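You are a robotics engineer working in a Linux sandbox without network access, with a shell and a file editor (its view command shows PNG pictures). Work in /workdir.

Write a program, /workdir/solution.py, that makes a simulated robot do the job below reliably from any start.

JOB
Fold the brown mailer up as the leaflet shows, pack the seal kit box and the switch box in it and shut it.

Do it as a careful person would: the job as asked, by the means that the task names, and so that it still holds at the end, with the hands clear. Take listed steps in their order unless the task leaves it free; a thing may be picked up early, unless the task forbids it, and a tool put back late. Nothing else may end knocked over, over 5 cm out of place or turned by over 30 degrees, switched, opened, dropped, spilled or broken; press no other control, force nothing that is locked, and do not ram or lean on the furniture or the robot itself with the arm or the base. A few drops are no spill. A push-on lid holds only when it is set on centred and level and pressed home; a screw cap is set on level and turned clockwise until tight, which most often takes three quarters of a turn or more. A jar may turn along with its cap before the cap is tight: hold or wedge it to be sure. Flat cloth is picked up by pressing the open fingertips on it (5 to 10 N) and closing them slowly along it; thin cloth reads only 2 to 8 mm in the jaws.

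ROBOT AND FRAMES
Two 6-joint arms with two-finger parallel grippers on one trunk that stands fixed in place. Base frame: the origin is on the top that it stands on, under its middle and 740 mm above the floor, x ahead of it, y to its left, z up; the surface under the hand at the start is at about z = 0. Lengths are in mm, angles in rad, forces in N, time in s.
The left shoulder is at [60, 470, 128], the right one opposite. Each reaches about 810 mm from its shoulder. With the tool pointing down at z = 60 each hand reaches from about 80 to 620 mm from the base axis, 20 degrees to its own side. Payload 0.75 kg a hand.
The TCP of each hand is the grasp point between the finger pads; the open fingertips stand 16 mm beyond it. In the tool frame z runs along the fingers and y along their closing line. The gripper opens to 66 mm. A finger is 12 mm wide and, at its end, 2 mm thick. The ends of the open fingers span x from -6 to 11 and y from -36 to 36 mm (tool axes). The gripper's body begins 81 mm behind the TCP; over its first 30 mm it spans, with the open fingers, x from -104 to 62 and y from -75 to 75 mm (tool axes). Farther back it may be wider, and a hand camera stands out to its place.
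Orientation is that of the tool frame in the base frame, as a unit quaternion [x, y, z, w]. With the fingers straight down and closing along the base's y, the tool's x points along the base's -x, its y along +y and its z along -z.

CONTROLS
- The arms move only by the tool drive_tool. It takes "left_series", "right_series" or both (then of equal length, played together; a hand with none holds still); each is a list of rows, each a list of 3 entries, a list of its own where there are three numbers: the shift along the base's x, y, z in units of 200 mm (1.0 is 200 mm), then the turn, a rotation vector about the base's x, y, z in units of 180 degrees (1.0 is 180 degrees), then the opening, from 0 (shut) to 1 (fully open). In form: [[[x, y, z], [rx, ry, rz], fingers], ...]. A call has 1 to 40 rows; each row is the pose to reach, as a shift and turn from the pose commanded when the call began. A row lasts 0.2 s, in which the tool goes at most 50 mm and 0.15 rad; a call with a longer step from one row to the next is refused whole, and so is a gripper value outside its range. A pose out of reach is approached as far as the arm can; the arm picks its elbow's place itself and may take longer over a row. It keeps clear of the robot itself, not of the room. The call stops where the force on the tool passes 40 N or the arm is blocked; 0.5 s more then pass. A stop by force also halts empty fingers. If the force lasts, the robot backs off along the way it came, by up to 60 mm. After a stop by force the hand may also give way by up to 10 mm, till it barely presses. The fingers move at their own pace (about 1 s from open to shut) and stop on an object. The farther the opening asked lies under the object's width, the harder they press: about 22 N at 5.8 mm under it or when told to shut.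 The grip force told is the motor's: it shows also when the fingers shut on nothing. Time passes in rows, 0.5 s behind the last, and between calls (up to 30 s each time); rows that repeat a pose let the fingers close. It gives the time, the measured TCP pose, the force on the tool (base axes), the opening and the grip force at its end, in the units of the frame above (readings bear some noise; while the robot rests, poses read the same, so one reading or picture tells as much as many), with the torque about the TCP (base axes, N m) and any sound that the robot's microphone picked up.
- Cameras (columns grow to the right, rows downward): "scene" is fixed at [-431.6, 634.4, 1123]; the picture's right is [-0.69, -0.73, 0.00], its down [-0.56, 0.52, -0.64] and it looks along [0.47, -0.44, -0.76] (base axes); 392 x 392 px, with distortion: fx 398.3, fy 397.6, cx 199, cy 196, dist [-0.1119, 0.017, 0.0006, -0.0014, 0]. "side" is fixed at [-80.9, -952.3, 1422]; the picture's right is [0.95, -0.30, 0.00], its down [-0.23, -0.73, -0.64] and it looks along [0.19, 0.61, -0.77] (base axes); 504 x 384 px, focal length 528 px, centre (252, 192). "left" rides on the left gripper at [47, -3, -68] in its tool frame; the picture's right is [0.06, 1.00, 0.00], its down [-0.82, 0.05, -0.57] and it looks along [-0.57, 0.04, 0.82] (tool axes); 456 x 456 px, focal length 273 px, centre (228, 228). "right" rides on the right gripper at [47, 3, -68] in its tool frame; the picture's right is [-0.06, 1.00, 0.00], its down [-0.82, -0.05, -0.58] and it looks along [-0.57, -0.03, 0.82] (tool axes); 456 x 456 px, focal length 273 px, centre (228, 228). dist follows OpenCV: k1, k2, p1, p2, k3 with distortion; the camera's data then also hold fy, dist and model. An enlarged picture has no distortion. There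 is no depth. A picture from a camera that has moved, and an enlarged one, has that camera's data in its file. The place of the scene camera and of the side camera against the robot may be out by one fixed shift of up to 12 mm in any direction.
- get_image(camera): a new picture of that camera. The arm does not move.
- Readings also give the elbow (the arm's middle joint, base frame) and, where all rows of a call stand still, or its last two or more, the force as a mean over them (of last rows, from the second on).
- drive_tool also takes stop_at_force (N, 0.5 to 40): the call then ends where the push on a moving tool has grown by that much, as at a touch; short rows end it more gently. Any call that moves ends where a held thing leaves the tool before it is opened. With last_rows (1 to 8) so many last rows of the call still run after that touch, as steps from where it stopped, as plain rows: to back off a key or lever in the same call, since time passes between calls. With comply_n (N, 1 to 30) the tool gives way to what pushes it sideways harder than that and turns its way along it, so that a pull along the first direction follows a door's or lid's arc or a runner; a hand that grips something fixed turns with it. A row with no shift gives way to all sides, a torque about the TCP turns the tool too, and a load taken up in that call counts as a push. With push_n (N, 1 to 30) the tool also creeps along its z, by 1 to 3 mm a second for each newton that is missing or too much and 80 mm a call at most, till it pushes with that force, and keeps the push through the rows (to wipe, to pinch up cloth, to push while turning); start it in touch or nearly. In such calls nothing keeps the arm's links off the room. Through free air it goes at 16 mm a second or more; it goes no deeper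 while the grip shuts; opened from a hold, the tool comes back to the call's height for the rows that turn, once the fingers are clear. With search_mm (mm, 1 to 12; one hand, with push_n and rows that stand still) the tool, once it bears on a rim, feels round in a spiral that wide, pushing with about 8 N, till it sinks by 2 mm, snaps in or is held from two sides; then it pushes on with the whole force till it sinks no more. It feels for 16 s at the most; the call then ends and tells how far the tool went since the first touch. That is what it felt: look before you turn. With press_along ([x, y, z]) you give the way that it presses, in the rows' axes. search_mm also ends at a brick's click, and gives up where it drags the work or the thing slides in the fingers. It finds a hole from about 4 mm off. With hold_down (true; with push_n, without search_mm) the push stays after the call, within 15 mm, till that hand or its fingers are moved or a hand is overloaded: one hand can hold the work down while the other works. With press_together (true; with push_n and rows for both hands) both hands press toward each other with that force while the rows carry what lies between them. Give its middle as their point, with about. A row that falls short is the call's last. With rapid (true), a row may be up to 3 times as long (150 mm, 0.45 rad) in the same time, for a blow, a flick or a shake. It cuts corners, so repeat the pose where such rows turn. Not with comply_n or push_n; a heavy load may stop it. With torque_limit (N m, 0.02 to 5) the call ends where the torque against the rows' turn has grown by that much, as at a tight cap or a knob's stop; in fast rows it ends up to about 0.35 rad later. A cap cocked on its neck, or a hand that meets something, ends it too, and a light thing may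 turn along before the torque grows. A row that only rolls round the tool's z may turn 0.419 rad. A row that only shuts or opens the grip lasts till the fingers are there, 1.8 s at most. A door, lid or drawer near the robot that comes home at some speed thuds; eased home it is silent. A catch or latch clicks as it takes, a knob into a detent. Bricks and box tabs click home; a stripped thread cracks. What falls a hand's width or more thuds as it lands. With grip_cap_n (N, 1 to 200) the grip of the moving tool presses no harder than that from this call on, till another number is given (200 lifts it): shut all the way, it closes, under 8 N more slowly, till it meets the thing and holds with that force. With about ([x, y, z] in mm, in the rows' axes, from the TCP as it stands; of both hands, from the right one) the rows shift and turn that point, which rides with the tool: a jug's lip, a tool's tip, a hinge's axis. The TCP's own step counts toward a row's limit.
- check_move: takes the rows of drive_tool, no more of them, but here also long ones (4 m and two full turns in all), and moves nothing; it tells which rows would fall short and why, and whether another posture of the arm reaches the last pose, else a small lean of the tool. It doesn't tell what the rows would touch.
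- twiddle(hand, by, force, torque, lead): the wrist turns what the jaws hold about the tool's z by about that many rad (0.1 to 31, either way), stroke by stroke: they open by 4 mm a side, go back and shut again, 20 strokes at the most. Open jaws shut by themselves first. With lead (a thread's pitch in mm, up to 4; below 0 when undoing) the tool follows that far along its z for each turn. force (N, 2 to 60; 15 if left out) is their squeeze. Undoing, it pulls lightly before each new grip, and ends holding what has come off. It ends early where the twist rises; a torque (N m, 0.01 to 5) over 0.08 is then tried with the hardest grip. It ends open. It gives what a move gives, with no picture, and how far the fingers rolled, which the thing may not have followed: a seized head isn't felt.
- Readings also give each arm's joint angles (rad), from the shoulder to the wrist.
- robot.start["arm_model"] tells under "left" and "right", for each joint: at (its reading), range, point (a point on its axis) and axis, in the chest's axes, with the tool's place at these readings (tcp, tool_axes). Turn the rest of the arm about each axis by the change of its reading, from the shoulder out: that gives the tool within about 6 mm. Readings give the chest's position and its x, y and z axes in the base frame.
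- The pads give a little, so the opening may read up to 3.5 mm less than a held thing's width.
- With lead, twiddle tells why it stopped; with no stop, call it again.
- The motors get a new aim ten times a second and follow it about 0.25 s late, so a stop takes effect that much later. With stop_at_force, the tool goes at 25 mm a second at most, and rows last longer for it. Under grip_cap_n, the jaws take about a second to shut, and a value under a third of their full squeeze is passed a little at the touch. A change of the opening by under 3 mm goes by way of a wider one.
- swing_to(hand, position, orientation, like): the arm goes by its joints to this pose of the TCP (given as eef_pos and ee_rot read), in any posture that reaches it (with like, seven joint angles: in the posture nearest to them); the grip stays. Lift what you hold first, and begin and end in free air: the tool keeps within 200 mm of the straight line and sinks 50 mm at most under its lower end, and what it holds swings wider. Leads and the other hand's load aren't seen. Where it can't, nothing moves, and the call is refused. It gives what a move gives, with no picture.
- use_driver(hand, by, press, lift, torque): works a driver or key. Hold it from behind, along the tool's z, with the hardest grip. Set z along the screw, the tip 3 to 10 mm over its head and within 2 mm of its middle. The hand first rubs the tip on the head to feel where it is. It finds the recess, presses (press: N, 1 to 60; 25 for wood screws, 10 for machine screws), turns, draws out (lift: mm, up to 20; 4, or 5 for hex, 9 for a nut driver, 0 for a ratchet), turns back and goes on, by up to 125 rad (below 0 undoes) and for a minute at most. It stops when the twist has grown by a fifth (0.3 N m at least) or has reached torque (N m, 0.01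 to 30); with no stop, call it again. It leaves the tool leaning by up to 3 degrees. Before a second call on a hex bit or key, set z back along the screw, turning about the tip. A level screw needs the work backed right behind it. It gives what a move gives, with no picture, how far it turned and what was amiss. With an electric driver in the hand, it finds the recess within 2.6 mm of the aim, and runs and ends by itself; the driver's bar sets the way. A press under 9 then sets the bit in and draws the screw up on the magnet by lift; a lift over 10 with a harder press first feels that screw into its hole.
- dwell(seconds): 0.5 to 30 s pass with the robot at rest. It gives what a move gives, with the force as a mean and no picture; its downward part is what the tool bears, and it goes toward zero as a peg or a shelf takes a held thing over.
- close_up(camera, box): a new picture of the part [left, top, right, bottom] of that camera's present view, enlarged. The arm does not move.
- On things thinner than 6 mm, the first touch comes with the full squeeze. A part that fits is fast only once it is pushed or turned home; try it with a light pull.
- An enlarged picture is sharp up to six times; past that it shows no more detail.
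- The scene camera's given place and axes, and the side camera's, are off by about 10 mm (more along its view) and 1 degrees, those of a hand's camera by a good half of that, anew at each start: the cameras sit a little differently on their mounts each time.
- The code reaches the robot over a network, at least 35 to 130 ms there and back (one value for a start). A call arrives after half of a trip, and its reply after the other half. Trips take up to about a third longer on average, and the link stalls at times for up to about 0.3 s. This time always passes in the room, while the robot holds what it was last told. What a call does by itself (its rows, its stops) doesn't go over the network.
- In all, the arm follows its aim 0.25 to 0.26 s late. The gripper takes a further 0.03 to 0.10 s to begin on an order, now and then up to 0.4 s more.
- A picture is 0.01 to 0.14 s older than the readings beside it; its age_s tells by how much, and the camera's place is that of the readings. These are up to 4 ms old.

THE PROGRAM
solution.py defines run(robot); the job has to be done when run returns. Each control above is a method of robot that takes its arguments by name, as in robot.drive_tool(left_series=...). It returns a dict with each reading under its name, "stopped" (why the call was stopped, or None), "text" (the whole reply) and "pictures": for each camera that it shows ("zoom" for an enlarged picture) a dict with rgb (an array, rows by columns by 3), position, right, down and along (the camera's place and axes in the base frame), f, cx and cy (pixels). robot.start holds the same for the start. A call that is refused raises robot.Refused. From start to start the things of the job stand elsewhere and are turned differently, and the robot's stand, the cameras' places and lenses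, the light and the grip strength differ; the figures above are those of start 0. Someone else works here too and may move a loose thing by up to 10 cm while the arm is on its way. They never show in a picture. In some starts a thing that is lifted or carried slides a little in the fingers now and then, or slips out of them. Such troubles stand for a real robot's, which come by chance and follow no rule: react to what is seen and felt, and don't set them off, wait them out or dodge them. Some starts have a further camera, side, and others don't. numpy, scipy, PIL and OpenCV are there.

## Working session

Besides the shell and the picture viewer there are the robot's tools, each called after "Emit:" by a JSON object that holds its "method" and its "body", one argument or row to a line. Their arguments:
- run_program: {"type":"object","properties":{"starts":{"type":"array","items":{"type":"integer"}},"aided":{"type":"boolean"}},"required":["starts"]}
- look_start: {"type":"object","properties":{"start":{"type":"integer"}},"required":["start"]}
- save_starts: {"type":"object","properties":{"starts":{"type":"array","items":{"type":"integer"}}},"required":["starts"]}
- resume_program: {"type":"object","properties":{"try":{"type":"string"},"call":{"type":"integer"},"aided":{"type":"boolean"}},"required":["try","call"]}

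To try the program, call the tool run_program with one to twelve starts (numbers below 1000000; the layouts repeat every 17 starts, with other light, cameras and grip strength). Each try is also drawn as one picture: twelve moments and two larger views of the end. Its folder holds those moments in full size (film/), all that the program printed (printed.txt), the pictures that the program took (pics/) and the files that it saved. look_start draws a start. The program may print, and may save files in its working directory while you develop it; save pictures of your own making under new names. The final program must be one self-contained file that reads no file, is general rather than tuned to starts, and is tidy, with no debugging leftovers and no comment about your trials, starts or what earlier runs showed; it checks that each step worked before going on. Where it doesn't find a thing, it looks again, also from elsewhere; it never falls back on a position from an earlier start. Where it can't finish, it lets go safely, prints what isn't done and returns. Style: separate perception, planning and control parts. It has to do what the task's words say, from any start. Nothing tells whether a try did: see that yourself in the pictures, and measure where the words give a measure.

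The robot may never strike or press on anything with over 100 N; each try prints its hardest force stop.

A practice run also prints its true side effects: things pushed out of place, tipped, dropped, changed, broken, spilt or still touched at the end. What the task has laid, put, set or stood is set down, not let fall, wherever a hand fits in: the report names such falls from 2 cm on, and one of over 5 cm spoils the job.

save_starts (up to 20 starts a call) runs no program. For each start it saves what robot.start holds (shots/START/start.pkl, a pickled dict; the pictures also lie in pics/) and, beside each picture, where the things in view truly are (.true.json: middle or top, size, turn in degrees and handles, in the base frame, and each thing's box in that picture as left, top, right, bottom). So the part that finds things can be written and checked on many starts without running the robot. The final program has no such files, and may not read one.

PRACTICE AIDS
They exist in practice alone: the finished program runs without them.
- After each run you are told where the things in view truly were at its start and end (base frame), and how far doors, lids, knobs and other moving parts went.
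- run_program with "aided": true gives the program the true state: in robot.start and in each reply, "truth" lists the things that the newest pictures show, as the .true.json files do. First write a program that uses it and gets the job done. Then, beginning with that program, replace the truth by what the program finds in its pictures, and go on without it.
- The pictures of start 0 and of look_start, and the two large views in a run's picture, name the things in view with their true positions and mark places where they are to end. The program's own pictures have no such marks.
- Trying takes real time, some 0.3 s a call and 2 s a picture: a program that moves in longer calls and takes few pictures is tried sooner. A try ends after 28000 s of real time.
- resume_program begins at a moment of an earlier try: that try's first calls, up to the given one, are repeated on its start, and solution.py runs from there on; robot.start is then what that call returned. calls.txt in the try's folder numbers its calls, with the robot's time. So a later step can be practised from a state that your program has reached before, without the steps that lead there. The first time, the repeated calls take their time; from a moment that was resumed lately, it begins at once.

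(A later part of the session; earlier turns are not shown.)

```bash
cd /workdir; sed -n 318,356p src/80_job.py; cat src/50_motion.py
```

```text
    def fold_ear(self, side, end):
        ear = f'{side} {end} ear'
        creases, start = (end, ear), (self.mailer[end], self.mailer[ear])
        keys = [start] + ([(78, 35), (80, 130)] if end == 'back' else [(88, 70), (88, 143)])

        def path(hand, grasp):
            ways = fold_ways(self.mailer, grasp, creases, keys, 10)
            return [backed(ways[0], 70)] + ways

        slants = (28, 40, 44, 48, 52) if end == 'back' else (60, 68, 75)
        grasps = [ear_grasp(side, end, height, out, slant, facing) for (height, out), slant, facing
                  in product(((44, 38), (34, 43), (50, 30)), slants, (1, -1))]
        plan = self.choose(product([side], grasps), path, (ear, f'{side} wing'))
        grasp = plan.option[1]
        ways = fold_ways(self.mailer, grasp, creases, keys)
        self.hold_down(OTHER[side], 0, -200 * SIGN[side])
        self.take_hold(plan, ways[0], 30)
        self.expect({ear: 78})
        self.rig.follow(side, ways)
        self.rig.wait(18)
        self.rig.follow(side, fold_ways(self.mailer, grasp, creases, [keys[-1], (min(start[0], 89), 82)]))
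        self.let_go(side)
        self.lift_off(OTHER[side])

    def hold_down(self, hand, u, v, newtons=18):
        """Closed fingertips press the mailer onto the table."""
        def path(hand, turn):
            R = aim(UP, (cos(turn), sin(turn), 0))
            return [way(self.mailer.at(u, v, w), R, 0, self.mailer) for w in (130, 15, 6, 2)]

        plan = self.choose([(hand, 90 * SIGN[hand] + self.mailer.yaw if abs(v) > 100 else -90 * SIGN[hand])], path)
        ways = path(*plan.option)
        self.rig.grip(hand, 0)
        self.approach(plan, ways[0])
        self.rig.follow(hand, ways)
        self.rig.press(hand, newtons)
        self.rig.follow(hand, ways[-1:])

    def lift_off(self, hand, height=130.0, back=0.0):

# =============================================================== control

def is_direct(hand, start, goal):
    """Whether the tool keeps near its straight line as the joints turn evenly."""
    path = np.array([linkage(hand, q)[0] for q in np.linspace(start, goal, 9)])
    bulge = np.linalg.norm(path - np.linspace(path[0], path[-1], 9), axis=1).max()
    return bulge < 150 and path[:, 2].min() > min(path[0, 2], path[-1, 2]) - 35


class Rig:
    """Moves the arms along waypoints given in the true base frame."""

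    def __init__(self, robot):
        self.robot = robot
        self.reading = robot.start
        self.arms = {hand: Arm(hand) for hand in SIGN}
        self.planner = Planner(self.arms)
        self.heard = ''
        self.adrift = set(SIGN)
        for hand, arm in self.arms.items():
            arm.rest_at(self.joints(hand))

    def joints(self, hand):
        return np.array(self.reading[f'{hand}_joint angles'])[[0, 1, 3, 4, 5, 6]]

    def gap(self, hand):
        return self.reading[f'{hand}_finger_gap']

    def here(self, hand):
        arm = self.arms[hand]
        return Way(*arm.pose(arm.q), arm.gap, None)

    def call(self, control, hands=(), loose=False, **arguments):
        """One call to the robot. With `loose`, card that slips from the fingers is no mishap."""
        try:
            self.reading = getattr(self.robot, control)(**arguments)
        except self.robot.Refused as refusal:
            self.give_up(hands, Refusal(f'{control} was refused: {refusal}'))
        self.heard += self.reading['text']
        stopped = self.reading['stopped']
        if stopped:
            self.adrift = set(SIGN)
        if (stopped and not (loose and 'left the tool' in stopped)) or 'out of reach' in self.reading['text']:
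            self.give_up(hands, Mishap(stopped or 'a pose was out of reach'))

    def give_up(self, hands, mishap):
        for hand in hands:
            self.arms[hand].rest_at(self.joints(hand))
            self.adrift.add(hand)
        raise mishap

    def order(self, hand, joints, loose=False):
        """Command a posture outright. This also gives an arm a known command again after a stop."""
        P, R = linkage(hand, joints)[:2]
        self.arms[hand].commanded = joints
        self.adrift.discard(hand)
        self.call('swing_to', [hand], loose, hand=hand, position=P.tolist(),
                  orientation=Rotation.from_matrix(R).as_quat().tolist(), like=[*joints[:2], 0.0, *joints[2:]])

    def wait(self, seconds):
        for _ in range(-(-seconds // 30)):
            self.call('dwell', seconds=min(seconds, 30))

    def swing(self, hand, goal):
        """Joint-space move, in pieces that the robot accepts."""
        arm = self.arms[hand]
        for _ in range(10):
            for share in (1.0, 0.65, 0.5, 0.35, 0.2, 0.1):
                q = arm.q + share * (goal - arm.q)
                if is_direct(hand, arm.q, q) and (share in (1.0, 0.1) or abs(q[4]) > 0.3):
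                    try:
                        self.order(hand, arm.order_for(q))
                    except Refusal:
                        continue
                    if share == 1.0:
                        return
                    break
        raise Mishap(f'the {hand} arm cannot swing to its goal')

    def travel(self, hand, w, flipped, mailer, touched=()):
        """Through free air to a waypoint; the grip stays as it is."""
        goal = self.arms[hand].joints(w.P, w.R, flipped)
        if goal is None:
            raise Mishap('a pose is out of reach')
        self.travel_to(hand, goal, mailer, touched)

    def travel_to(self, hand, goal, mailer, touched=()):
        if np.abs(goal - self.arms[hand].q).max() > 0.01:
            for q in self.planner.route(hand, goal, self.arms[hand].gap, mailer, touched):
                self.swing(hand, q)

    def follow(self, hand, ways, step=20.0, turn=7.0, hold=0, **options):
        """Along straight lines through the waypoints, by at most `step` mm and `turn` degrees a row."""
        arm = self.arms[hand]
        flipped = arm.q[4] + arm.errors[4] < 0
        last, q, targets = self.here(hand), arm.q, []
        for w in ways:
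            goal = arm.joints(w.P, w.R, flipped)
            if goal is None:
                raise Mishap('a pose is out of reach')
            spin = np.degrees(np.linalg.norm(rotvec(w.R @ last.R.T)))
            n = int(max(np.linalg.norm(w.P - last.P) / step, spin / turn, np.abs(goal - q).max() / 0.2) - 1e-3) + 1
            targets += [(arm.joints(*between(last, w, k / n)[:2], flipped), w.gap) for k in range(1, n + 1)]
            last, q = w, goal
        if any(q is None for q, _ in targets):
            raise Mishap('a path leaves the reach of the arm')
        rows, q0 = [], arm.commanded
        for q, gap in targets + targets[-1:] * hold:
            q = arm.order_for(q)
            (P0, R0), (P, R) = linkage(hand, q0)[:2], linkage(hand, q)[:2]
            n = int(max(np.linalg.norm(P - P0) / 46, np.linalg.norm(rotvec(R @ R0.T)) / 0.14)) + 1
            rows += [(q0 + (q - q0) * k / n, gap) for k in range(1, n + 1)]
            q0 = q
        self.play(hand, rows, **options)

    def play(self, hand, rows, **options):
        """Send postures and openings to an arm; after a harmless stop, go on from the row that it ended in."""
        arm = self.arms[hand]
        while rows:
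            for stopped in (OTHER[hand], hand) * 3:
                if stopped in self.adrift:
                    self.order(stopped, self.arms[stopped].commanded, loose=True)
            (P0, R0), series = linkage(hand, arm.commanded)[:2], []
            for q, arm.gap in rows[:20]:
                P, R = linkage(hand, q)[:2]
                series.append([((P - P0) / 200).tolist(), (rotvec(R @ R0.T) / np.pi).tolist(), arm.gap / FULL_GAP])
            self.call('drive_tool', [hand], **{f'{hand}_series': series}, **options)
            row = re.search(r'row (\d+)', self.reading['stopped'] or '')
            played = int(row.group(1)) if row else len(series)
            arm.commanded, rows = rows[played - 1][0], rows[played - (played > 1 and bool(row)):]

    def grip(self, hand, gap, force=200):
        self.follow(hand, [self.here(hand)._replace(gap=gap)], hold=3, grip_cap_n=force, loose=True)

    def open(self, hand):
        if self.arms[hand].gap < FULL_GAP:
            self.grip(hand, FULL_GAP)

    def rise(self, hand, bearing):
        """Up out of everything's way, and round to a bearing from the shoulder (rad, inward)."""
        q = self.planner.raised(hand, self.arms[hand].q, 560)
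        high = self.planner.raised(hand, q, 560, 260, bearing)
        for goal in (q, np.r_[high[:3], 0.0, np.pi - 0.1 - high[1] - high[2], 0.0]):
            if np.abs(goal - self.arms[hand].q).max() > 0.05:
                self.swing(hand, goal)

    def push(self, hand, force):
        """From the next move on, the fingertips push with this force (N) on what they touch."""
        self.arms[hand].push = force

    def press(self, hand, newtons):
        self.push(hand, -newtons * UP)

    def feel(self, hand, w, point):
        """Touch down at a waypoint; how much higher than planned a point of the tool came to rest."""
        self.follow(hand, [shifted(w, 6 * UP), shifted(w, 2 * UP)])
        self.press(hand, 10)
        self.follow(hand, [shifted(w, -UP)], hold=1)
        P, R = self.arms[hand].pose(self.joints(hand))
        self.press(hand, 0)
        self.follow(hand, [shifted(w, 7 * UP)])
        return (P + R @ point - w.P - w.R @ point)[2]
```

```bash
cd /workdir; cat src/70_paths.py; cat src/10_geometry.py
```

```text
# =============================================================== hand paths for the folds

Grasp = namedtuple('Grasp', 'panel point slant facing')


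def pinch_way(mailer, grasp, gap=0.0):
    """The fingers pinch a panel at a point; the hand lies in the panel's plane, toward `slant`."""
    R, _ = mailer.frame(grasp.panel)
    body = np.array([cos(grasp.slant), sin(grasp.slant), 0.0])
    return way(mailer.point(grasp.panel, *grasp.point), R @ aim(body, grasp.facing * np.cross(UP, body)), gap, mailer)


def fold_ways(mailer, grasp, creases, keys, step=6.0):
    """The pinched panel is led through the key angles of the creases."""
    return [pinch_way(mailer.bent(dict(zip(creases, key))), grasp) for key in tween(keys, step)]


def ear_grasp(side, end, height, out, slant, facing=1):
    s, e = SIGN[side], END[end]
    return Grasp(f'{side} {end} ear', (e * (WALL_U + height), s * (EAR_V + out)),
                 np.degrees(np.arctan2(s * cos(slant), e * sin(slant))), facing * s * e)


WORK_PLACE = (288.0, 0.0, 0.0)
# Angles of an end wall and of the ear that it is led by.
LIFTING, BENDING = [(0, 48), (20, 40), (55, 18)], [(68, 11), (90, 0), (148, -16)]
RAISING_TOUCHES = ['left wing', 'right wing'] + [f'{side} {end} ear' for side in SIGN for end in END]


def raising_ways(mailer, end, hand, slant, facing, step=6.0):
    """Ways that lift an end wall where it lies, that bend it over at the work place, and that stand it up.

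    The place allows for the slide and turn that the bending gives the base.
    """
    grasp, creases = ear_grasp(hand, end, 34, 38, slant, facing), (end, f'{hand} {end} ear')
    placed = mailer.placed(WORK_PLACE[0] + 8 * END[end], WORK_PLACE[1], 4 * SIGN[hand] * END[end])
    return (fold_ways(mailer, grasp, creases, LIFTING, step), fold_ways(placed, grasp, creases, BENDING, step),
            fold_ways(placed, grasp, creases, BENDING[:0:-1], step))


def plan_raising(planner, mailer, end, hands=SIGN, slants=(32, 40, 50)):
    def path(*option):
        lifting, bending, _ = raising_ways(mailer, end, *option, 20)
        return [backed(lifting[0], 70)] + lifting + bending

    return planner.choose(product(hands, slants, (1, -1)), path, RAISING_TOUCHES)


def least_room(table, states):
    return min(table.room(face_points(state) + 10 * UP) for state in states)


def turning_pivot(table, blank):
    """The point of a blank that lies the wrong way round, about which it turns with the most room."""
    def merit(pivot):
        off_middle = np.linalg.norm(blank.at(*pivot, 0) - (230, 0, 0))
        return min(least_room(table, blank.swivelling(pivot, -blank.yaw)[2:]), 15) - off_middle / 5

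    return max(product((-20, 10, 40, 90), (0, -40, 40)), key=merit)


def starting_place(planner, blank):
    """The nearest place that the flat blank can be slid to, where a hand has room to raise its back wall."""
    def is_free(place):
        swept = blank.sliding_to(place)
        return (least_room(planner.table, swept[1:]) > min(15.0, least_room(planner.table, [blank]) - 2)
                and planner.table.carries(np.array([state.at(90, 0, 0) for state in swept])))

    here = (blank.x, blank.y, blank.yaw)
    places = [(x, y, blank.yaw) for x in range(60, 201, 20) for y in range(-175, 176, 25)]
    places.sort(key=lambda place: np.hypot(place[0] - blank.x, place[1] - blank.y))
    best = (-np.inf, here)
    for place in filter(lambda place: place == here or is_free(place), [here] + places):
        margin = plan_raising(planner, blank.placed(*place), 'back').margin
        if margin > (-7.5 if place == here else -2):
            return place
        best = max(best, (margin + 4 * (place == here), place))
    return best[1]


def is_at(mailer, place, shift, turn):
    return np.hypot(mailer.x - place[0], mailer.y - place[1]) < shift and abs(wrapped(mailer.yaw - place[2])) < turn


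def sliding_way(place, heading, lean, gap, mailer):
    """Both open fingertips stand on something flat; the hand leans toward its heading."""
    return way(place, yawed(heading) @ rot_y(np.radians(lean)) @ aim(UP, (1, 0, 0)), gap, mailer)


SPAN = 63.0


def span_way(mailer, ear, facing, tilt, outward, height, gap=SPAN):
    """One fingertip stands by a flat ear's crease, the other at its free edge; tilting lifts the edge."""
    s, e = PANELS[ear].outward[1], END[PANELS[ear].parent]
    R = mailer.axes @ aim((0, -s * sin(tilt), cos(tilt)), (facing, 0, 0))
    place = mailer.at(90 * e, s * (EAR_EDGE_V + outward - SPAN), height)
    return way(place, R, gap, mailer, fingertip(SPAN, s * facing))


def side_wall_state(mailer, side, outer, roll):
    return mailer.bent({f'{side} outer': outer, f'{side} top': roll / 2, f'{side} inner': roll / 2})


def flap_edge(mailer, side, u):
    return mailer.point(f'{side} inner', u, SIGN[side] * (INNER_V + 66), 0)


def turned_about(w, pivot, axis, angle):
    turn = rotation(np.radians(angle) * axis)
    return w._replace(P=pivot + turn @ (w.P - pivot), R=turn @ w.R)


# Outer wall's angle, roll of the inner wall, the fingertip's distance from the inner wall's crease,
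# the hand's elevation and its opening.
FLAP_UP = [(5, 2, 60, 42, 0), (14, 6, 58, 39, 0), (30, 14, 56, 34, 0), (56, 30, 56, 30, 0)]
ROLL_UP = [(22, 10, 56, 38, 0), (32, 14, 56, 34, 0), (46, 22, 56, 30, 0), (62, 36, 56, 31, 0)]
ROLL_OVER = [ROLL_UP[-1], (74, 55, 56, 37, 30), (80, 72, 52, 45, 66), (86, 90, 43, 53, 66)]
# Roll of the inner wall, the hand's elevation, and the outer fingertip's depth under the wall's top.
ROLL_DOWN = [(90, 53, 38), (108, 59, 41), (125, 67, 43), (145, 78, 45), (162, 88, 45)]
# Outer wall's angle, the hand's elevation, and the outer fingertip's depth under the wall's top.
PROPPING = [(38, 28, 12), (62, 33, 14), (88, 45, 24)]
WALL_TOP = 69.5


def side_axes(side, facing, lean, elevation):
    """The hand points in at a side wall. As it comes upright it leans, to keep the wrist off its limit."""
    R = aim((0, SIGN[side] * cos(elevation), sin(elevation)), (facing, 0, 0))
    return R @ rot_y(np.radians(lean * np.clip((elevation - 60) / 24, 0, 1)))


def roll_way(mailer, side, facing, lean, u, outer, roll, reach, elevation, gap):
    """The upper finger leads the inner wall by its back; the lower one comes to lie on the outer wall."""
    s = SIGN[side]
    state = side_wall_state(mailer, side, outer, roll)
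    R = side_axes(side, facing, lean, elevation)
    place = state.point(f'{side} inner', u, s * (INNER_V + reach), 0)
    return way(place, mailer.axes @ R, gap, state, fingertip(gap, s * facing))


def propping_way(mailer, side, facing, lean, u, outer, elevation, depth):
    """The lower fingertip lies on the outer wall of a side that has sprung back half rolled."""
    s, state = SIGN[side], side_wall_state(mailer, side, outer, 92)
    R = mailer.axes @ side_axes(side, facing, lean, elevation)
    return way(state.point(f'{side} outer', u, s * (TOP_V - depth), 0), R, FULL_GAP, state, fingertip(FULL_GAP, -s * facing))


def clamp_way(mailer, side, facing, lean, u, elevation, depth, gap, inward=0.0):
    """The outer fingertip lies on the upright outer wall, at a depth under its top."""
    s, R = SIGN[side], side_axes(side, facing, lean, elevation)
    place = mailer.at(u, s * (OUTER_V + CARD / 2 - inward), WALL_TOP - depth)
    return way(place, mailer.axes @ R, gap, mailer, fingertip(gap, -s * facing))


def roll_down_way(mailer, side, facing, lean, u, roll, elevation, depth):
    """The two fingers close the inner wall against the outer one, which is kept firmly on its stop."""
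    gap = (CARD / 2 + depth * sin(roll) - (INNER_V - TOP_V + CARD / 2) * cos(roll)) / sin(roll - elevation)
    state = side_wall_state(mailer, side, 90, roll)
    return clamp_way(state, side, facing, lean, u, elevation, depth, min(gap, FULL_GAP), 2.5)


def brace_way(mailer, side, slope, gap, lift=0.0):
    """The flanks of the open fingers lie on the top corners of both ears of one side, clear of the wing."""
    s, swing, flare = SIGN[side], 8, 17
    corners = [mailer.point(f'{side} {end} ear', 126.5 * e, 128 * s) for end, e in END.items()]
    flank = np.array([0, -s * sin(slope), cos(slope)])
    along = np.array([-sin(swing), s * cos(slope) * cos(swing), sin(slope) * cos(swing)])
    R = mailer.axes @ aim(along * cos(flare) + flank * sin(flare), -flank)
    return way(np.mean(corners, 0) + lift * UP, R, gap, mailer, TIP + (14.2, 0, -27))


def wing_grasp(side, height, out, slant, facing):
    s = SIGN[side]
    return Grasp(f'{side} wing', (LID_U + height, s * (WING_V + out)), s * (90 - slant), facing)


def tuck_grasp(side, slant, facing):
    return Grasp('tuck', (TUCK_U + 36, 58 * SIGN[side]), SIGN[side] * slant, facing)


# The lid's and the tuck's angle, how far the hand leans toward the front, and its room from the lid.
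TUCKING = [(0, 52, -8, 30), (38, 66, -8, 8), (48, 84, 4, 2), (52, 104, 14, 0), (54, 116, 20, -1), (68, 112, 26, -1)]
SHUTTING = [(68, 26), (80, 18), (90, 12)]


def lid_state(mailer, lid, tuck):
    """The mailer with its lid at an angle from upright."""
    return mailer.bent({'lid': lid + 90 - mailer['back'], 'tuck': tuck})


def lid_axes(mailer, side, facing, lean, tilt):
    R = aim((-sin(tilt), 0, cos(tilt)), (0, facing, 0)) @ rot_y(np.radians(-lean * facing * SIGN[side]))
    return mailer.axes @ R


def tucking_way(mailer, side, facing, lean, lid, tuck, tilt, room):
    """The front fingertip lies on the tuck; the other closes in to meet the lid."""
    state, R = lid_state(mailer, lid, tuck), lid_axes(mailer, side, facing, lean, tilt)
    place = state.point('tuck', TUCK_U + 36, 28 * SIGN[side], 0)
    normal = state.frame('lid')[0][:, 2]
    gap = (state.point('lid', TUCK_U, 0, 0) - place) @ normal / min(facing * R[:, 1] @ normal, -0.01)
    gap = min(gap + room, FULL_GAP)
    return way(place, R, gap, state, fingertip(gap, -facing))


def shutting_way(mailer, side, facing, lean, lid, tilt, gap=FULL_GAP):
    """The rear fingertip lies on the lid, near the tuck."""
    state, R = lid_state(mailer, lid, 178 - lid), lid_axes(mailer, side, facing, lean, tilt)
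    return way(state.point('lid', TUCK_U - 28, 28 * SIGN[side], 0), R, gap, state, fingertip(gap, facing))


def is_packed(box, mailer):
    """Whether a box lies in the mailer, clear of where the wings and the tuck go."""
    u, v, _ = mailer.local(box_corners(box)).T
    return u.min() > -53 and u.max() < 64 and np.abs(v).max() < 82


def box_way(box, turn, height, gap, mailer=None):
    """The fingers stand on either side of a box, across its width, their tips at a height over its floor."""
    R = aim(UP, (cos(box.yaw + turn), sin(box.yaw + turn), 0))
    return way((box.x, box.y, box.floor + height), R, gap, mailer, TIP + (14, 0, 0))


def shoulder_offset(box):
    """From the nearer shoulder to a box, seen from above."""
    return (box.x, box.y) - shoulder('left' if box.y > 0 else 'right')[:2]


def folding_zone(course):
    """The outline of the table's part that the blank sweeps over on its course, and on to the work place."""
    states = course + [course[0].placed(*WORK_PLACE).bent({'back': 60})]
    points = np.vstack([face_points(state) for state in states] + [cuboid((300, 700), (-140, 140), (0,))])
    return cv2.convexHull(points[points[:, 2] < 60, :2].astype(np.float32))


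def clearance(box, zone):
    return min(-cv2.pointPolygonTest(zone, (x, y), True) for x, y, _ in box_corners(box))


def is_free_for(table, box, room):
    return table.carries(box_corners(box)) and table.room(surface_points(box_corners(box), 20)) > room


def parking_place(table, box, zone):
    """The nearest free place outside the zone, in easy reach of the hand on the box's side."""
    s = 1 if box.y > 0 else -1
    spots = [Box(box.name, x, s * y, 0.0, 0.0)
             for x in range(-40, 540, 20) for y in range(260, 800, 20)]
    spots = [spot for spot in spots if 250 < np.linalg.norm(shoulder_offset(spot)) < 480 and clearance(spot, zone) > 70]
    spots.sort(key=lambda spot: np.hypot(spot.x - box.x, spot.y - box.y))
    for spot in spots:
        if is_free_for(table, spot, 45):
            return spot
    raise Mishap(f'there is no place for the {box.name}')


def reachable_place(table, box):
    """Where a box that is too far or too near to be picked up can be slid to."""
    offset = shoulder_offset(box)
    radius = np.linalg.norm(offset)
    least = min(20.0, table.room(surface_points(box_corners(box), 20)) - 3)
    for share, turn in product((1, 0.6), (0, 20, -20, 40, -40, 60, -60)):
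        length = share * (min(490 - radius, -50) if radius > 380 else max(270 - radius, 50)) / cos(turn)
        dx, dy = yawed(turn)[:2, :2] @ offset * length / radius
        swept = [box._replace(x=box.x + k * dx, y=box.y + k * dy) for k in (0.25, 0.5, 0.75, 1)]
        if all(is_free_for(table, step, least) for step in swept):
            return swept[-1]
    raise Mishap(f'the {box.name} cannot be slid within reach')
"""Fold a roll-end mailer, pack two boxes in it and shut it.

Parts, in order: geometry and models, planning, control, perception, the job.
Lengths are in mm. Angles are in degrees, except for joint angles (rad).
"""
import re
from collections import Counter, namedtuple
from copy import copy
from functools import partial
from itertools import product

import cv2
import numpy as np
from scipy.ndimage import distance_transform_edt, map_coordinates
from scipy.optimize import least_squares
from scipy.spatial import ConvexHull, cKDTree
from scipy.spatial.transform import Rotation

# =============================================================== geometry

UP = np.array([0.0, 0.0, 1.0])
SIGN = {'left': 1.0, 'right': -1.0}
OTHER = {'left': 'right', 'right': 'left'}
END = {'back': 1.0, 'front': -1.0}


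class Mishap(Exception):
    """A step did not go as planned; it may be tried again after a new look."""


class Refusal(Mishap):
    """The robot would not make a move."""


class Unfinished(Exception):
    """A step could not be done, even after several tries."""


def unit(v):
    v = np.asarray(v, float)
    return v / np.linalg.norm(v)


def sin(a):
    return np.sin(np.radians(a))


def cos(a):
    return np.cos(np.radians(a))


def wrapped(a, period=360.0):
    return (a + period / 2) % period - period / 2


def rotvec(R):
    return cv2.Rodrigues(R)[0].ravel()


def rotation(v):
    return cv2.Rodrigues(np.asarray(v, float))[0]


def rot_y(a):
    c, s = np.cos(a), np.sin(a)
    return np.array([[c, 0, s], [0, 1, 0], [-s, 0, c]])


def rot_z(a):
    c, s = np.cos(a), np.sin(a)
    return np.array([[c, -s, 0], [s, c, 0], [0, 0, 1]])


def yawed(degrees):
    return rot_z(np.radians(degrees))


def aim(body, x):
    """Tool axes with the gripper's body lying toward `body` and its x axis near `x`."""
    z = -unit(body)
    x = unit(np.asarray(x, float) - z * (z @ x))
    return np.column_stack([x, np.cross(z, x), z])


def tween(keys, step):
    """The key tuples with others put between them, no two more than `step` apart."""
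    keys = np.array(keys, float)
    out = [keys[0]]
    for a, b in zip(keys, keys[1:]):
        n = max(1, int(np.ceil(np.abs(b - a).max() / step)))
        out += [a + (b - a) * k / n for k in range(1, n + 1)]
    return out


def cuboid(x, y, z):
    return np.array(list(product(x, y, z)), float)


def surface_points(corners, spacing):
    """Points that cover the convex hull of the corners."""
    corners = np.array(corners, float)
    points = []
    for a, b, c in corners[ConvexHull(corners).simplices]:
        n = int(max(np.linalg.norm(e) for e in (b - a, c - a, c - b)) / spacing) + 1
        points += [a + (b - a) * i / n + (c - a) * j / n for i in range(n + 1) for j in range(n + 1 - i)]
    points = np.array(points)
    _, keep = np.unique(np.round(points / (0.7 * spacing)), axis=0, return_index=True)
    return np.vstack([points[keep], corners])
```

```bash
cd /workdir; cat src/20_mailer.py src/40_planner.py; cat dev2/harness.py
```

```text
# =============================================================== the mailer
# Its frame: u runs from the front wall toward the lid, v to the left, w up.

CARD = 3.0
WALL_U, EAR_V, LID_U, TUCK_U, WING_V = 61.5, 95.0, 129.5, 249.0, 87.0
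OUTER_V, TOP_V, INNER_V, EAR_EDGE_V = 98.3, 166.3, 173.2, 152.0
Panel = namedtuple('Panel', 'parent outward crease outline')


def rectangle(u0, u1, v0, v1):
    return [(u0, v0), (u1, v0), (u1, v1), (u0, v1)]


def mirrored(outline, su, sv):
    return [(su * u, sv * v) for u, v in outline]


def symmetric(half):
    return half + mirrored(half[::-1], 1, -1)


def cut_panels():
    """The panels of the blank as they lie when it is flat; parents come first."""
    wing = [(132.5, 87), (133, 91), (138, 103), (146, 114.5), (157, 126), (170, 137), (184, 145.4),
            (222, 145.4), (242.5, 87)]
    ear = [(65, 95), (65, 149), (67, 152), (112, 152), (126, 128), (127, 95)]
    inner = [(57, INNER_V), (57, 239), (44, 239), (43, 242), (23, 242), (22, 239)]
    panels = {
        'base': Panel(None, None, 0, rectangle(-WALL_U, WALL_U, -OUTER_V, OUTER_V)),
        'back': Panel('base', (1, 0), WALL_U, rectangle(WALL_U, LID_U, -EAR_V, EAR_V)),
        'lid': Panel('back', (1, 0), LID_U, rectangle(LID_U, TUCK_U, -WING_V, WING_V)),
        'tuck': Panel('lid', (1, 0), TUCK_U,
                      symmetric([(310, 64), (308, 72), (301, 79.5), (292, 82.3), (TUCK_U, 82.3)])),
        'front': Panel('base', (-1, 0), WALL_U, symmetric([(-WALL_U, 95), (-129, 95), (-129, 10), (-122, 7)])),
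    }
    for side, s in SIGN.items():
        panels[f'{side} wing'] = Panel('lid', (0, s), WING_V, mirrored(wing, 1, s))
        for end, e in END.items():
            panels[f'{side} {end} ear'] = Panel(end, (0, s), EAR_V, mirrored(ear, e, s))
        panels[f'{side} outer'] = Panel('base', (0, s), OUTER_V, rectangle(-WALL_U, WALL_U, s * OUTER_V, s * TOP_V))
        panels[f'{side} top'] = Panel(f'{side} outer', (0, s), TOP_V, rectangle(-57.5, 57.5, s * TOP_V, s * INNER_V))
        panels[f'{side} inner'] = Panel(f'{side} top', (0, s), INNER_V,
                                        mirrored(inner, 1, s) + mirrored(inner[::-1], -1, s))
    return panels


PANELS = cut_panels()
CREASES = [name for name in PANELS if name != 'base']


class Mailer:
    """One state of the mailer: where its base lies and how far each crease is folded."""

    def __init__(self, x, y, yaw, angles=None):
        self.x, self.y, self.yaw = float(x), float(y), float(yaw)
        self.angles = {name: float((angles or {}).get(name, 0.0)) for name in CREASES}
        self.axes = yawed(yaw)
        self._frames = {'base': (self.axes, np.array([self.x, self.y, 0.0]))}

    def __getitem__(self, crease):
        return self.angles[crease]

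    def bent(self, angles):
        return Mailer(self.x, self.y, self.yaw, {**self.angles, **angles})

    def placed(self, x, y, yaw):
        return Mailer(x, y, yaw, self.angles)

    def frame(self, name):
        """Rotation and shift that take a panel from the flat blank to where it is."""
        if name not in self._frames:
            panel = PANELS[name]
            du, dv = panel.outward
            fold = rotation(np.array([dv, -du, 0.0]) * np.radians(self.angles[name]))
            hinge = np.array([du * panel.crease, dv * panel.crease, CARD / 2])
            R, t = self.frame(panel.parent)
            self._frames[name] = (R @ fold, t + R @ (hinge - fold @ hinge))
        return self._frames[name]

    def point(self, name, u, v, w=CARD / 2):
        R, t = self.frame(name)
        return t + R @ (u, v, w)

    def at(self, u, v, w):
        return self.point('base', u, v, w)

    def local(self, points):
        """Places in the mailer's own frame."""
        return (np.asarray(points) - self.at(0, 0, 0)) @ self.axes

    def sliding_to(self, place, step=20.0):
        """The mailer at even steps on its way to a place (x, y, yaw)."""
        move = np.array([place[0] - self.x, place[1] - self.y, wrapped(place[2] - self.yaw)])
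        return [self.placed(*((self.x, self.y, self.yaw) + part / (1, 1, 4))) for part in tween([(0, 0, 0), move * (1, 1, 4)], step)]

    def swivelling(self, pivot, turn, step=8.0):
        """The mailer at even steps as it turns by an angle about its point (u, v)."""
        centre = self.at(*pivot, 0)
        return [self.placed(*(centre - yawed(self.yaw + part) @ (*pivot, 0))[:2], wrapped(self.yaw + part))
                for (part,) in tween([[0], [turn]], step)]


SIDE_PARTS = ('inner', 'top', 'outer', 'back ear', 'front ear')


def is_rolled(mailer, side):
    """A side wall stays upright by itself only when its tabs hold it."""
    return mailer[f'{side} outer'] > 82 and mailer[f'{side} top'] > 70


def locked(mailer):
    """The creases that rolled side walls hold at right angles."""
    return [f'{side} {part}' for side in SIGN if is_rolled(mailer, side) for part in SIDE_PARTS]


# =============================================================== planning

def finger_corners(gap, side):
    return np.array([(2.5 + a * min(6 + 0.305 * d, 27), side * (gap / 2 + y), 16 - d)
                     for d in (0, 70, 90) for a in (-1, 1) for y in (0.087 * d, 2 + 0.4 * d)])


HAND_PARTS = [cuboid((-28, 28), (-75, 75), (-81, -111)), cuboid((35, 66), (-20, 20), (-60, -100)),
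              cuboid((-110, -20), (-25, 25), (-81, -150)), cuboid((-35, 35), (-35, 35), (-111, -215))]
HAND_POINTS = np.vstack([surface_points(part, 14) for part in HAND_PARTS])
FINGER_POINTS = surface_points(finger_corners(0, 1), 9)
MAST_RADIUS, MAST_FOOT, LINK_RADIUS, SHOULDER_RADIUS = 25.0, 50.0, 38.0, 105.0
Plan = namedtuple('Plan', 'hand flipped margin option')


def outline_distances(outline, origin=400):
    picture = np.ones((2 * origin, 2 * origin), np.uint8)
    cv2.fillPoly(picture, [np.round(np.array(outline)[:, ::-1] + origin).astype(np.int32)], 0)
    return distance_transform_edt(picture).astype(np.float32)


PANEL_DISTANCES = {name: outline_distances(panel.outline) for name, panel in PANELS.items()}


def panel_distance(mailer, name, points):
    R, t = mailer.frame(name)
    local = (points - t) @ R
    index = np.clip(np.round(local[:, :2]).astype(int) + 400, 0, 799)
    beside = PANEL_DISTANCES[name][index[:, 0], index[:, 1]]
    return np.hypot(beside, np.maximum(np.abs(local[:, 2] - CARD / 2) - CARD, 0))


def hand_points(P, R, gap):
    """Points on the gripper's body, and points on its fingers."""
    finger = FINGER_POINTS + (0, gap / 2, 0)
    return P + HAND_POINTS @ R.T, P + np.vstack([finger, finger * (1, -1, 1)]) @ R.T


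def link_points(hand, q):
    start, elbow, wrist = linkage(hand, q)[2][[0, 2, 3]]
    return np.vstack([np.linspace(start, elbow, 8)[3:], np.linspace(elbow, wrist, 10)])


class Planner:
    """Rates hand paths by their room from joint limits, the robot, the mailer and other things."""

    def __init__(self, arms, table=None):
        self.arms = arms
        self.table = table

    def other_arm(self, hand):
        arm = self.arms[OTHER[hand]]
        return (cKDTree(np.vstack(hand_points(*arm.pose(arm.q), arm.gap))[::2]),
                cKDTree(link_points(arm.hand, arm.q)))

    def room(self, hand, q, gap, mailer, touched=(), other=None):
        """Distances (mm) from the arm to all that it must keep off; the fingers may touch some panels."""
        body, fingers = hand_points(*self.arms[hand].pose(q), gap)
        whole, links = np.vstack([body, fingers]), link_points(hand, q)
        from_mast = np.hypot(whole[:, 0], whole[:, 1]) - np.where(whole[:, 2] < 100, MAST_FOOT, MAST_RADIUS)
        from_shoulder = np.hypot(whole[:, 0] - 60, np.abs(whole[:, 1]) - 470) + np.maximum(whole[:, 2] - 220, 0)
        room = {'table': body[:, 2].min() if 'base' in touched else whole[:, 2].min(),
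                'mast': min(from_mast.min(), np.hypot(links[:, 0], links[:, 1]).min() - MAST_RADIUS - LINK_RADIUS) - 8,
                'shoulder': min(from_shoulder.min() - SHOULDER_RADIUS, (2.7 - q[2]) * 100)}
        if self.table is not None:
            room['things'] = min(self.table.room(body if 'things' in touched else whole),
                                 self.table.room(links) - LINK_RADIUS)
        if other is not None:
            sparse = whole[::3]
            room['other arm'] = min(other[0].query(sparse, distance_upper_bound=150)[0].min(),
                                    other[0].query(links, distance_upper_bound=150)[0].min() - LINK_RADIUS,
                                    other[1].query(sparse, distance_upper_bound=150)[0].min() - LINK_RADIUS, 100) - 10
        for name in CREASES if mailer is not None else ():
            R, t = mailer.frame(name)
            if R[2, 2] > 0.998 and abs(mailer.point(name, *PANELS[name].outline[0])[2]) < 6:
                continue
            distance = panel_distance(mailer, name, body if name in touched else whole)
            room[name] = distance.min() - 0.5 * np.count_nonzero(distance == 0)
        return room

    def margins(self, hand, ways, flipped, touched=(), other=None):
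        """The least room of each kind along a path, with the joints' room reckoned in mm too."""
        least, before, halved = {}, None, ways[:1]
        for a, b in zip(ways, ways[1:]):
            halved += [between(a, b, 0.5), b] if np.trace(b.R @ a.R.T) < 1 else [b]
        for w in halved:
            q = self.arms[hand].joints(w.P, w.R, flipped)
            if q is None or (before is not None and np.abs(q - before).max() > 2.5):
                return {'reach': -100.0}
            before = q
            room = self.room(hand, q, w.gap, w.mailer, ('base', *touched), other)
            spare = min((q - JOINT_LOW).min(), (JOINT_HIGH - q).min()) - 0.03
            room['joints'] = min(100 * spare, 400 * spare, 100 * (q[2] - 0.53))
            room['wrist'] = (abs(q[4]) - 0.18) * 80
            for kind, value in room.items():
                least[kind] = min(least.get(kind, np.inf), value)
        return least

    @staticmethod
    def soft_least(margins):
        values = np.minimum(list(margins.values()), 40.0)
        return -5.0 * np.log(np.exp(-values / 5.0).sum())

    def choose(self, options, path_of, touched=(), beside_other=False):
        """The best of the options. Each begins with a hand; path_of(*option) gives its waypoints."""
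        best = None
        for option in options:
            hand, ways = option[0], path_of(*option)
            other = self.other_arm(hand) if beside_other else None
            for flipped in (False, True):
                margin = self.soft_least(self.margins(hand, ways, flipped, touched, other))
                if best is None or margin > best.margin:
                    best = Plan(hand, flipped, margin, option)
        return best

    def raised(self, hand, q, height, radius=None, bearing=None):
        """q with the wrist moved up to a height, and drawn in or round if asked."""
        offset = linkage(hand, q)[2][3] - shoulder(hand)
        up = max(offset[2], height - shoulder(hand)[2])
        out = min(np.hypot(*offset[:2]), 470.0, np.sqrt(max(575 ** 2 - up ** 2, 0))) if radius is None else radius
        angle = np.arctan2(offset[1], offset[0]) if bearing is None else -SIGN[hand] * bearing
        wrist = shoulder(hand) + (out * np.cos(angle), out * np.sin(angle), up)
        first = reach_wrist(hand, wrist)
        return q if first is None else np.r_[first, q[3:]]

    def backed_off(self, hand, q):
        """q with the hand drawn back along its own length, if the arm can do that."""
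        P, R = linkage(hand, q)[:2]
        back = solve_joints(hand, P - 70 * R[:, 2], R, q[4] < 0)
        fits = back is not None and np.abs(back - q).max() < 0.6 and (back > JOINT_LOW).all() and (back < JOINT_HIGH).all()
        return back if fits else q

    def routes(self, hand, start, goal):
        """Ways from one posture to another, the plainest first, each a list of postures with the goal last."""
        for first, last in ((start, goal), (self.backed_off(hand, start), self.backed_off(hand, goal))):
            detours = [[]]
            for height in (340, 440, 520):
                a, b = self.raised(hand, first, height), self.raised(hand, last, height)
                detours += [[a], [b], [a, b]]
            for bearing in (0.4, -0.1):
                c, d = (self.raised(hand, q, 480, 330, bearing) for q in (first, last))
                detours += [[c, d], [self.raised(hand, first, 480), c, d, self.raised(hand, last, 480)]]
            for detour in detours:
                route = [start, first, *detour, last, goal]
                yield [b for a, b in zip(route, route[1:]) if np.abs(b - a).max() > 1e-3]

    def route(self, hand, goal, gap, mailer, touched=()):
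        """Postures to swing through that keep the arm clear; only near its ends may the way be tight."""
        start, other = self.arms[hand].q, self.other_arm(hand)

        def clearance(q):
            return min(self.room(hand, q, gap, mailer, touched, other).values())

        ends = [(q, clearance(q) - 3) for q in (start, goal)]
        best = (-np.inf, None)
        for route in self.routes(hand, start, goal):
            spare = np.inf
            for q in tween([start, *route], 0.08)[1:-1]:
                wanted = min(25.0, *(room + 40 * np.abs(q - end).max() for end, room in ends))
                spare = min(spare, clearance(q) - wanted)
                if spare <= best[0]:
                    break
            if spare >= 0:
                return route
            if spare > best[0]:
                best = (spare, route)
        if best[0] < -20:
            raise Mishap(f'no clear way for the {hand} arm')
        return best[1]


# ---- practice harness
import pickle,os,time,sys
np.set_printoptions(precision=1,suppress=True,linewidth=200)
TRUTH_NAME={'back':'back wall','front':'front wall','lid':'lid','tuck':'tuck flap'}
for _n in SIGN: TRUTH_NAME.update({_n+' wing':_n+' lid wing',_n+' back ear':_n+' back ear',_n+' front ear':_n+' front ear',_n+' outer':_n+' outer wall',_n+' top':_n+' wall top',_n+' inner':_n+' inner wall'})
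SHORT={n:''.join(w[0] for w in n.split()) if ' ' in n else n[:2] for n in CREASES}
def log(*a):
    with open('log.txt','a') as f: f.write(' '.join(map(str,a))+'\n')
def things(r):
    t=r.get('truth') or []
    if isinstance(t,dict): t=t['things']
    return {x['name'].replace('brown mailer ',''):x for x in t}
def brief(m,ref=None): return 'M(%.0f,%.0f,%.0f) '%(m.x,m.y,m.yaw)+' '.join('%s=%.0f'%(SHORT[n],m[n]) for n in CREASES if (abs(m[n])>2 if ref is None else abs(m[n]-ref[n])>1.5))
class Proxy:
    """counts calls, keeps the newest truth"""
    def __init__(s,robot): s.robot=robot; s.n=0; s.start=robot.start; s.Refused=robot.Refused; s.T={}; s.note(robot.start); s.dry=bool(robot.start.get('dry')); s.shown=None
    def note(s,r):
        T=things(r); s.T.update(T); s.fresh=set(T)
    def __getattr__(s,k):
        f=getattr(s.robot,k)
        def call(**kw):
            s.n+=1
            r=f(**kw); s.note(r); return r
        return call
    def truth(s):
        T=s.T; t=T['brown mailer']; A={n:T[k]['now'] for n,k in TRUTH_NAME.items() if k in T}; yaw=t['yaw']+90
        m=Mailer(*t['centre'][:2],yaw,A); a=[];b=[]
        for n,(u,v) in CENTRE.items():
            k=TRUTH_NAME.get(n,'brown mailer')
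            if k in s.fresh and t['tilt']<1.5: a.append(Mailer(0,0,0,A).point(n,u,v)[:2]); b.append(T[k]['centre'][:2])
        if len(a)>5:
            a=np.array(a); b=np.array(b,float); a0=a-a.mean(0); b0=b-b.mean(0); th=np.arctan2((a0[:,0]*b0[:,1]-a0[:,1]*b0[:,0]).sum(),(a0*b0).sum())
            c=b.mean(0)-rot_z(th)[:2,:2]@a.mean(0)
            if abs(wrapped(np.degrees(th)-yaw))<1: m=m.placed(*c,np.degrees(th))
        return m
CENTRE={'base':(0,0),'back':(95.5,0),'lid':(189.6,0),'tuck':(279.7,0),'front':(-95,0)}
for _n,_s in SIGN.items(): CENTRE.update({_n+' outer':(0,132.4*_s),_n+' top':(0,169.9*_s),_n+' inner':(0,206.5*_s),_n+' wing':(189.6,112.5*_s),_n+' back ear':(94.2,122.6*_s),_n+' front ear':(-94.2,122.6*_s)})
def spy():
    call=Rig.call
    def logged(s,control,hands=(),loose=False,**kw):
        why=''
        try: call(s,control,hands,loose,**kw)
        except Refusal as e: s.robot.n-=1; why=' MISHAP %s %s %s'%(e,np.round(s.joints(hands[0]),2).tolist() if hands else '',np.round(kw.get('like',0),2).tolist()); raise
        except Mishap as e: why=' MISHAP %s'%e; raise
        finally:
            r=s.reading; R=s.robot; txt=''
            for h in hands:
                a=s.arms[h]; P,Q=a.pose(s.joints(h)); P0,Q0=a.pose(a.q)
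                txt+=' %s e%.0f/%.0f F%s g%.1f/%.0f'%(h[0],np.linalg.norm(P-P0),np.degrees(np.linalg.norm(rotvec(Q.T@Q0))),str(np.round(r[h+'_wrist_force']).astype(int)).replace('  ',' '),r[h+'_finger_gap'],r[h+'_grip_force'])
            if 'brown mailer' in R.T and not R.dry:
                m=R.truth(); t=R.T['brown mailer']; txt+=' '+brief(m,R.shown)+(' tilt%d z%d'%(t['tilt'],t['centre'][2]) if t['tilt']>1.5 or t['centre'][2]>3 else ''); R.shown=m
            ex=[l for l in r['text'].split('\n') if l and not l.startswith(('left_','right_','chest','time','stops so')) and 'joints allow' not in l]
            log('%d %.0fs %s%s%s%s'%(R.n,r['time'],control[:2],txt,why,' NOTE %s'%str(ex)[:200] if ex else ''))
    Rig.call=logged
    choose=Planner.choose
    def chosen(s,options,path_of,touched=(),beside_other=False):
        t=time.process_time(); p=choose(s,options,path_of,touched,beside_other)
        if sys._getframe(2).f_code.co_name=='starting_place': return p
        W=s.margins(p.hand,path_of(*p.option),p.flipped,touched,s.other_arm(p.hand) if beside_other else None)
        log('  plan',str(p.option).replace('np.float64','')[:130],'flip' if p.flipped else '','%.0f'%p.margin,{k:int(v) for k,v in sorted(W.items(),key=lambda t:t[1]) if v<15},'%.1fs'%(time.process_time()-t)); return p
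    Planner.choose=chosen
def which():
    return int(os.environ['DRY']) if 'DRY' in os.environ else int(os.getcwd().split('start')[-1])
def diff(m,t,tol=3.5): return 'd(%.1f,%.1f,%.1f) '%(m.x-t.x,m.y-t.y,wrapped(m.yaw-t.yaw))+' '.join('%s=%.0f/%.0f'%(SHORT[n],m[n],t[n]) for n in CREASES if abs(m[n]-t[n])>tol)
print=log
_vinit=View.__init__
def _keep(s,picture,position,axes):
    _vinit(s,picture,position,axes); s.picture=picture
View.__init__=_keep
def pack_views(views): return [dict(png=cv2.imencode('.png',v.picture['rgb'])[1],f=v.f,c=v.centre,position=v.position,axes=v.axes) for v in views]
def state(m): return (m.x,m.y,m.yaw,m.angles)
def snap(s,m,half=170,at=(0,0,50)):
    if not s.rig.robot.dry:
        for c in s.fixed: s.fixed_view(c,m.at(*at)+cuboid((-half*.6,half*.6),(-half*.6,half*.6),(-40,40)))
Eyes.snap=snap
def spy_eyes(R):
    global fitted
    fit=fitted
    def fitted(guesses,views,doubtful):
        t=time.process_time(); m=fit(guesses,views,doubtful); T=R.truth() if R.T else m
        log('  look',brief(m),'|',diff(m,T),'share %.2f %.1fs'%(share_found(m,views),time.process_time()-t))
        pickle.dump(dict(views=pack_views(views),guesses=[state(g) for g in guesses],doubtful=list(doubtful),truth=state(T),fit=state(m)),open('look_%03d.pkl'%R.n,'wb')); return m
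    cal=Eyes.calibrate
    def calibrate(s,attempt):
        t=time.process_time(); m,views=cal(s,attempt); T=R.truth() if R.T else m
        log('  calibrated',brief(m),'|',diff(m,T),list(s.fixed),'%.0fs'%(time.process_time()-t),[np.degrees(a.errors[:6]).round(1) for a in s.rig.arms.values()])
        pickle.dump(dict(views=pack_views(views),blank=state(m),truth=state(T),T=R.T,errors={h:a.errors for h,a in s.rig.arms.items()}),open('calib.pkl','wb')); return m,views
    Eyes.calibrate=calibrate
    global fit_box
    fb=fit_box
    def fit_box(guess,view):
        b=fb(guess,view); t=R.T.get(guess.name)
        log('  box',guess.name,b and '(%.0f,%.0f,%.0f)'%b[1:4],t and b and 'd(%.1f,%.1f,%.1f)'%(b.x-t['centre'][0],b.y-t['centre'][1],wrapped(b.yaw-t['yaw'],180)) or t and t['centre'])
        pickle.dump(dict(views=pack_views([view]),guess=tuple(guess),truth=t),open('box_%03d.pkl'%R.n,'wb')); return b
    global is_elsewhere
    ie=is_elsewhere
    def is_elsewhere(m,views):
        r=ie(m,views)
        if r: log('  ELSEWHERE',brief(m)); pickle.dump(dict(views=pack_views(views),guess=state(m)),open('else_%03d.pkl'%R.n,'wb'))
        return r
class Enough(Exception): pass
def spy_steps(R,until=None):
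    att=Job.attempt
    def attempt(s,step):
        if until and until in step.name: raise Enough
        log('#### %s at call %d'%(step.name,R.n)); keep(s,R); att(s,step)
    Job.attempt=attempt
def dry_eyes(R):
    Eyes.has_moved=lambda s,m:False; Eyes.hand_view=lambda s,h:None; Eyes.fixed_view=lambda s,n,p=None:None
    global fitted,share_found,fit_box,spot_box
    fitted=lambda g,v,d:g[0]; share_found=lambda m,v:1; fit_box=lambda g,v:g
    def spot_box(name,views,cells,floor):
        t=R.T[name]; return TB[0].boxes.get(name) or Box(name,*t['centre'][:2],t['yaw'],0.)
    TB=[]
    def calibrate(s,attempt):
        m=R.truth(); s.survey(0); t=Table.__new__(Table); t.top=(t.CELLS[...,0]>-45).astype(np.uint8); t.heights=np.zeros(t.top.shape); t.boxes={}; L=R.T.get('mailer leaflet')
        if L:
            d=(t.CELLS-L['centre'])@yawed(L['yaw']); t.heights=np.where((abs(d[...,0])<210)&(abs(d[...,1])<97),np.minimum(265,(d[...,1]+100)*2.6),0)
        t.update(); s.planner.table=t; TB.append(t)
        for h in SIGN:
            for q in s.calibration_postures(h,m,14): s.rig.travel_to(h,q,None)
            s.rig.rise(h,.1)
        return m,[]
    Eyes.calibrate=calibrate
def keep(J,R):
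    if R.dry: return
    t=J.planner.table
    pickle.dump(dict(arms={h:dict(vars(a)) for h,a in J.rig.arms.items()},eyes={k:v for k,v in vars(J.eyes).items() if k in('whole','fixed','mounts')},mailer=state(J.mailer),table=(t.top,t.heights,{k:tuple(b) for k,b in t.boxes.items()}),reading={k:v for k,v in J.rig.reading.items() if k!='pictures'},T=R.T),open('state_%03d.pkl'%R.n,'wb'))
def resumed(robot,run,call):
    '''the job as it stood at that call of that try'''
    spy(); d=pickle.load(open('/workdir/runs/%s/state_%03d.pkl'%(run,call),'rb')); R=Proxy(robot); R.n=call; R.T={**d['T'],**R.T}
    R.start=d['reading']; J=Job.__new__(Job); J.rig=Rig(R); J.planner=J.rig.planner; J.guesses=[]; J.zone=None; J.mailer=Mailer(*d['mailer'])
    for h,a in J.rig.arms.items():
        vars(a).update(d['arms'][h])
        if isinstance(a.commanded,tuple): a.commanded=solve_joints(h,*a.commanded,a.q[4]<0)
    J.eyes=Eyes.__new__(Eyes); vars(J.eyes).update(d['eyes'],rig=J.rig,planner=J.planner)
    t=J.planner.table=Table.__new__(Table); t.top,t.heights,b=d['table']; t.boxes={k:Box(*v) for k,v in b.items()}; t.update()
    spy_eyes(R); return J,R
def guarded(f):
    try: f(); log('DONE')
    except Enough: log('ENOUGH')
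    except (Mishap,Unfinished) as e: log('FAILED',e)
    except Exception:
        import traceback; log('CRASH',traceback.format_exc())
def go_on(robot,run,call,until=None):
    J,R=resumed(robot,run,call); spy_steps(R,until); guarded(J.work); return J,R
def staged(robot,until=None):
    spy(); R=Proxy(robot); J=Job(R)
    if R.dry: robot.job=J; dry_eyes(R)
    spy_eyes(R) if not R.dry else None
    spy_steps(R,until)
    guarded(lambda:(J.get_ready(),J.work()))
```

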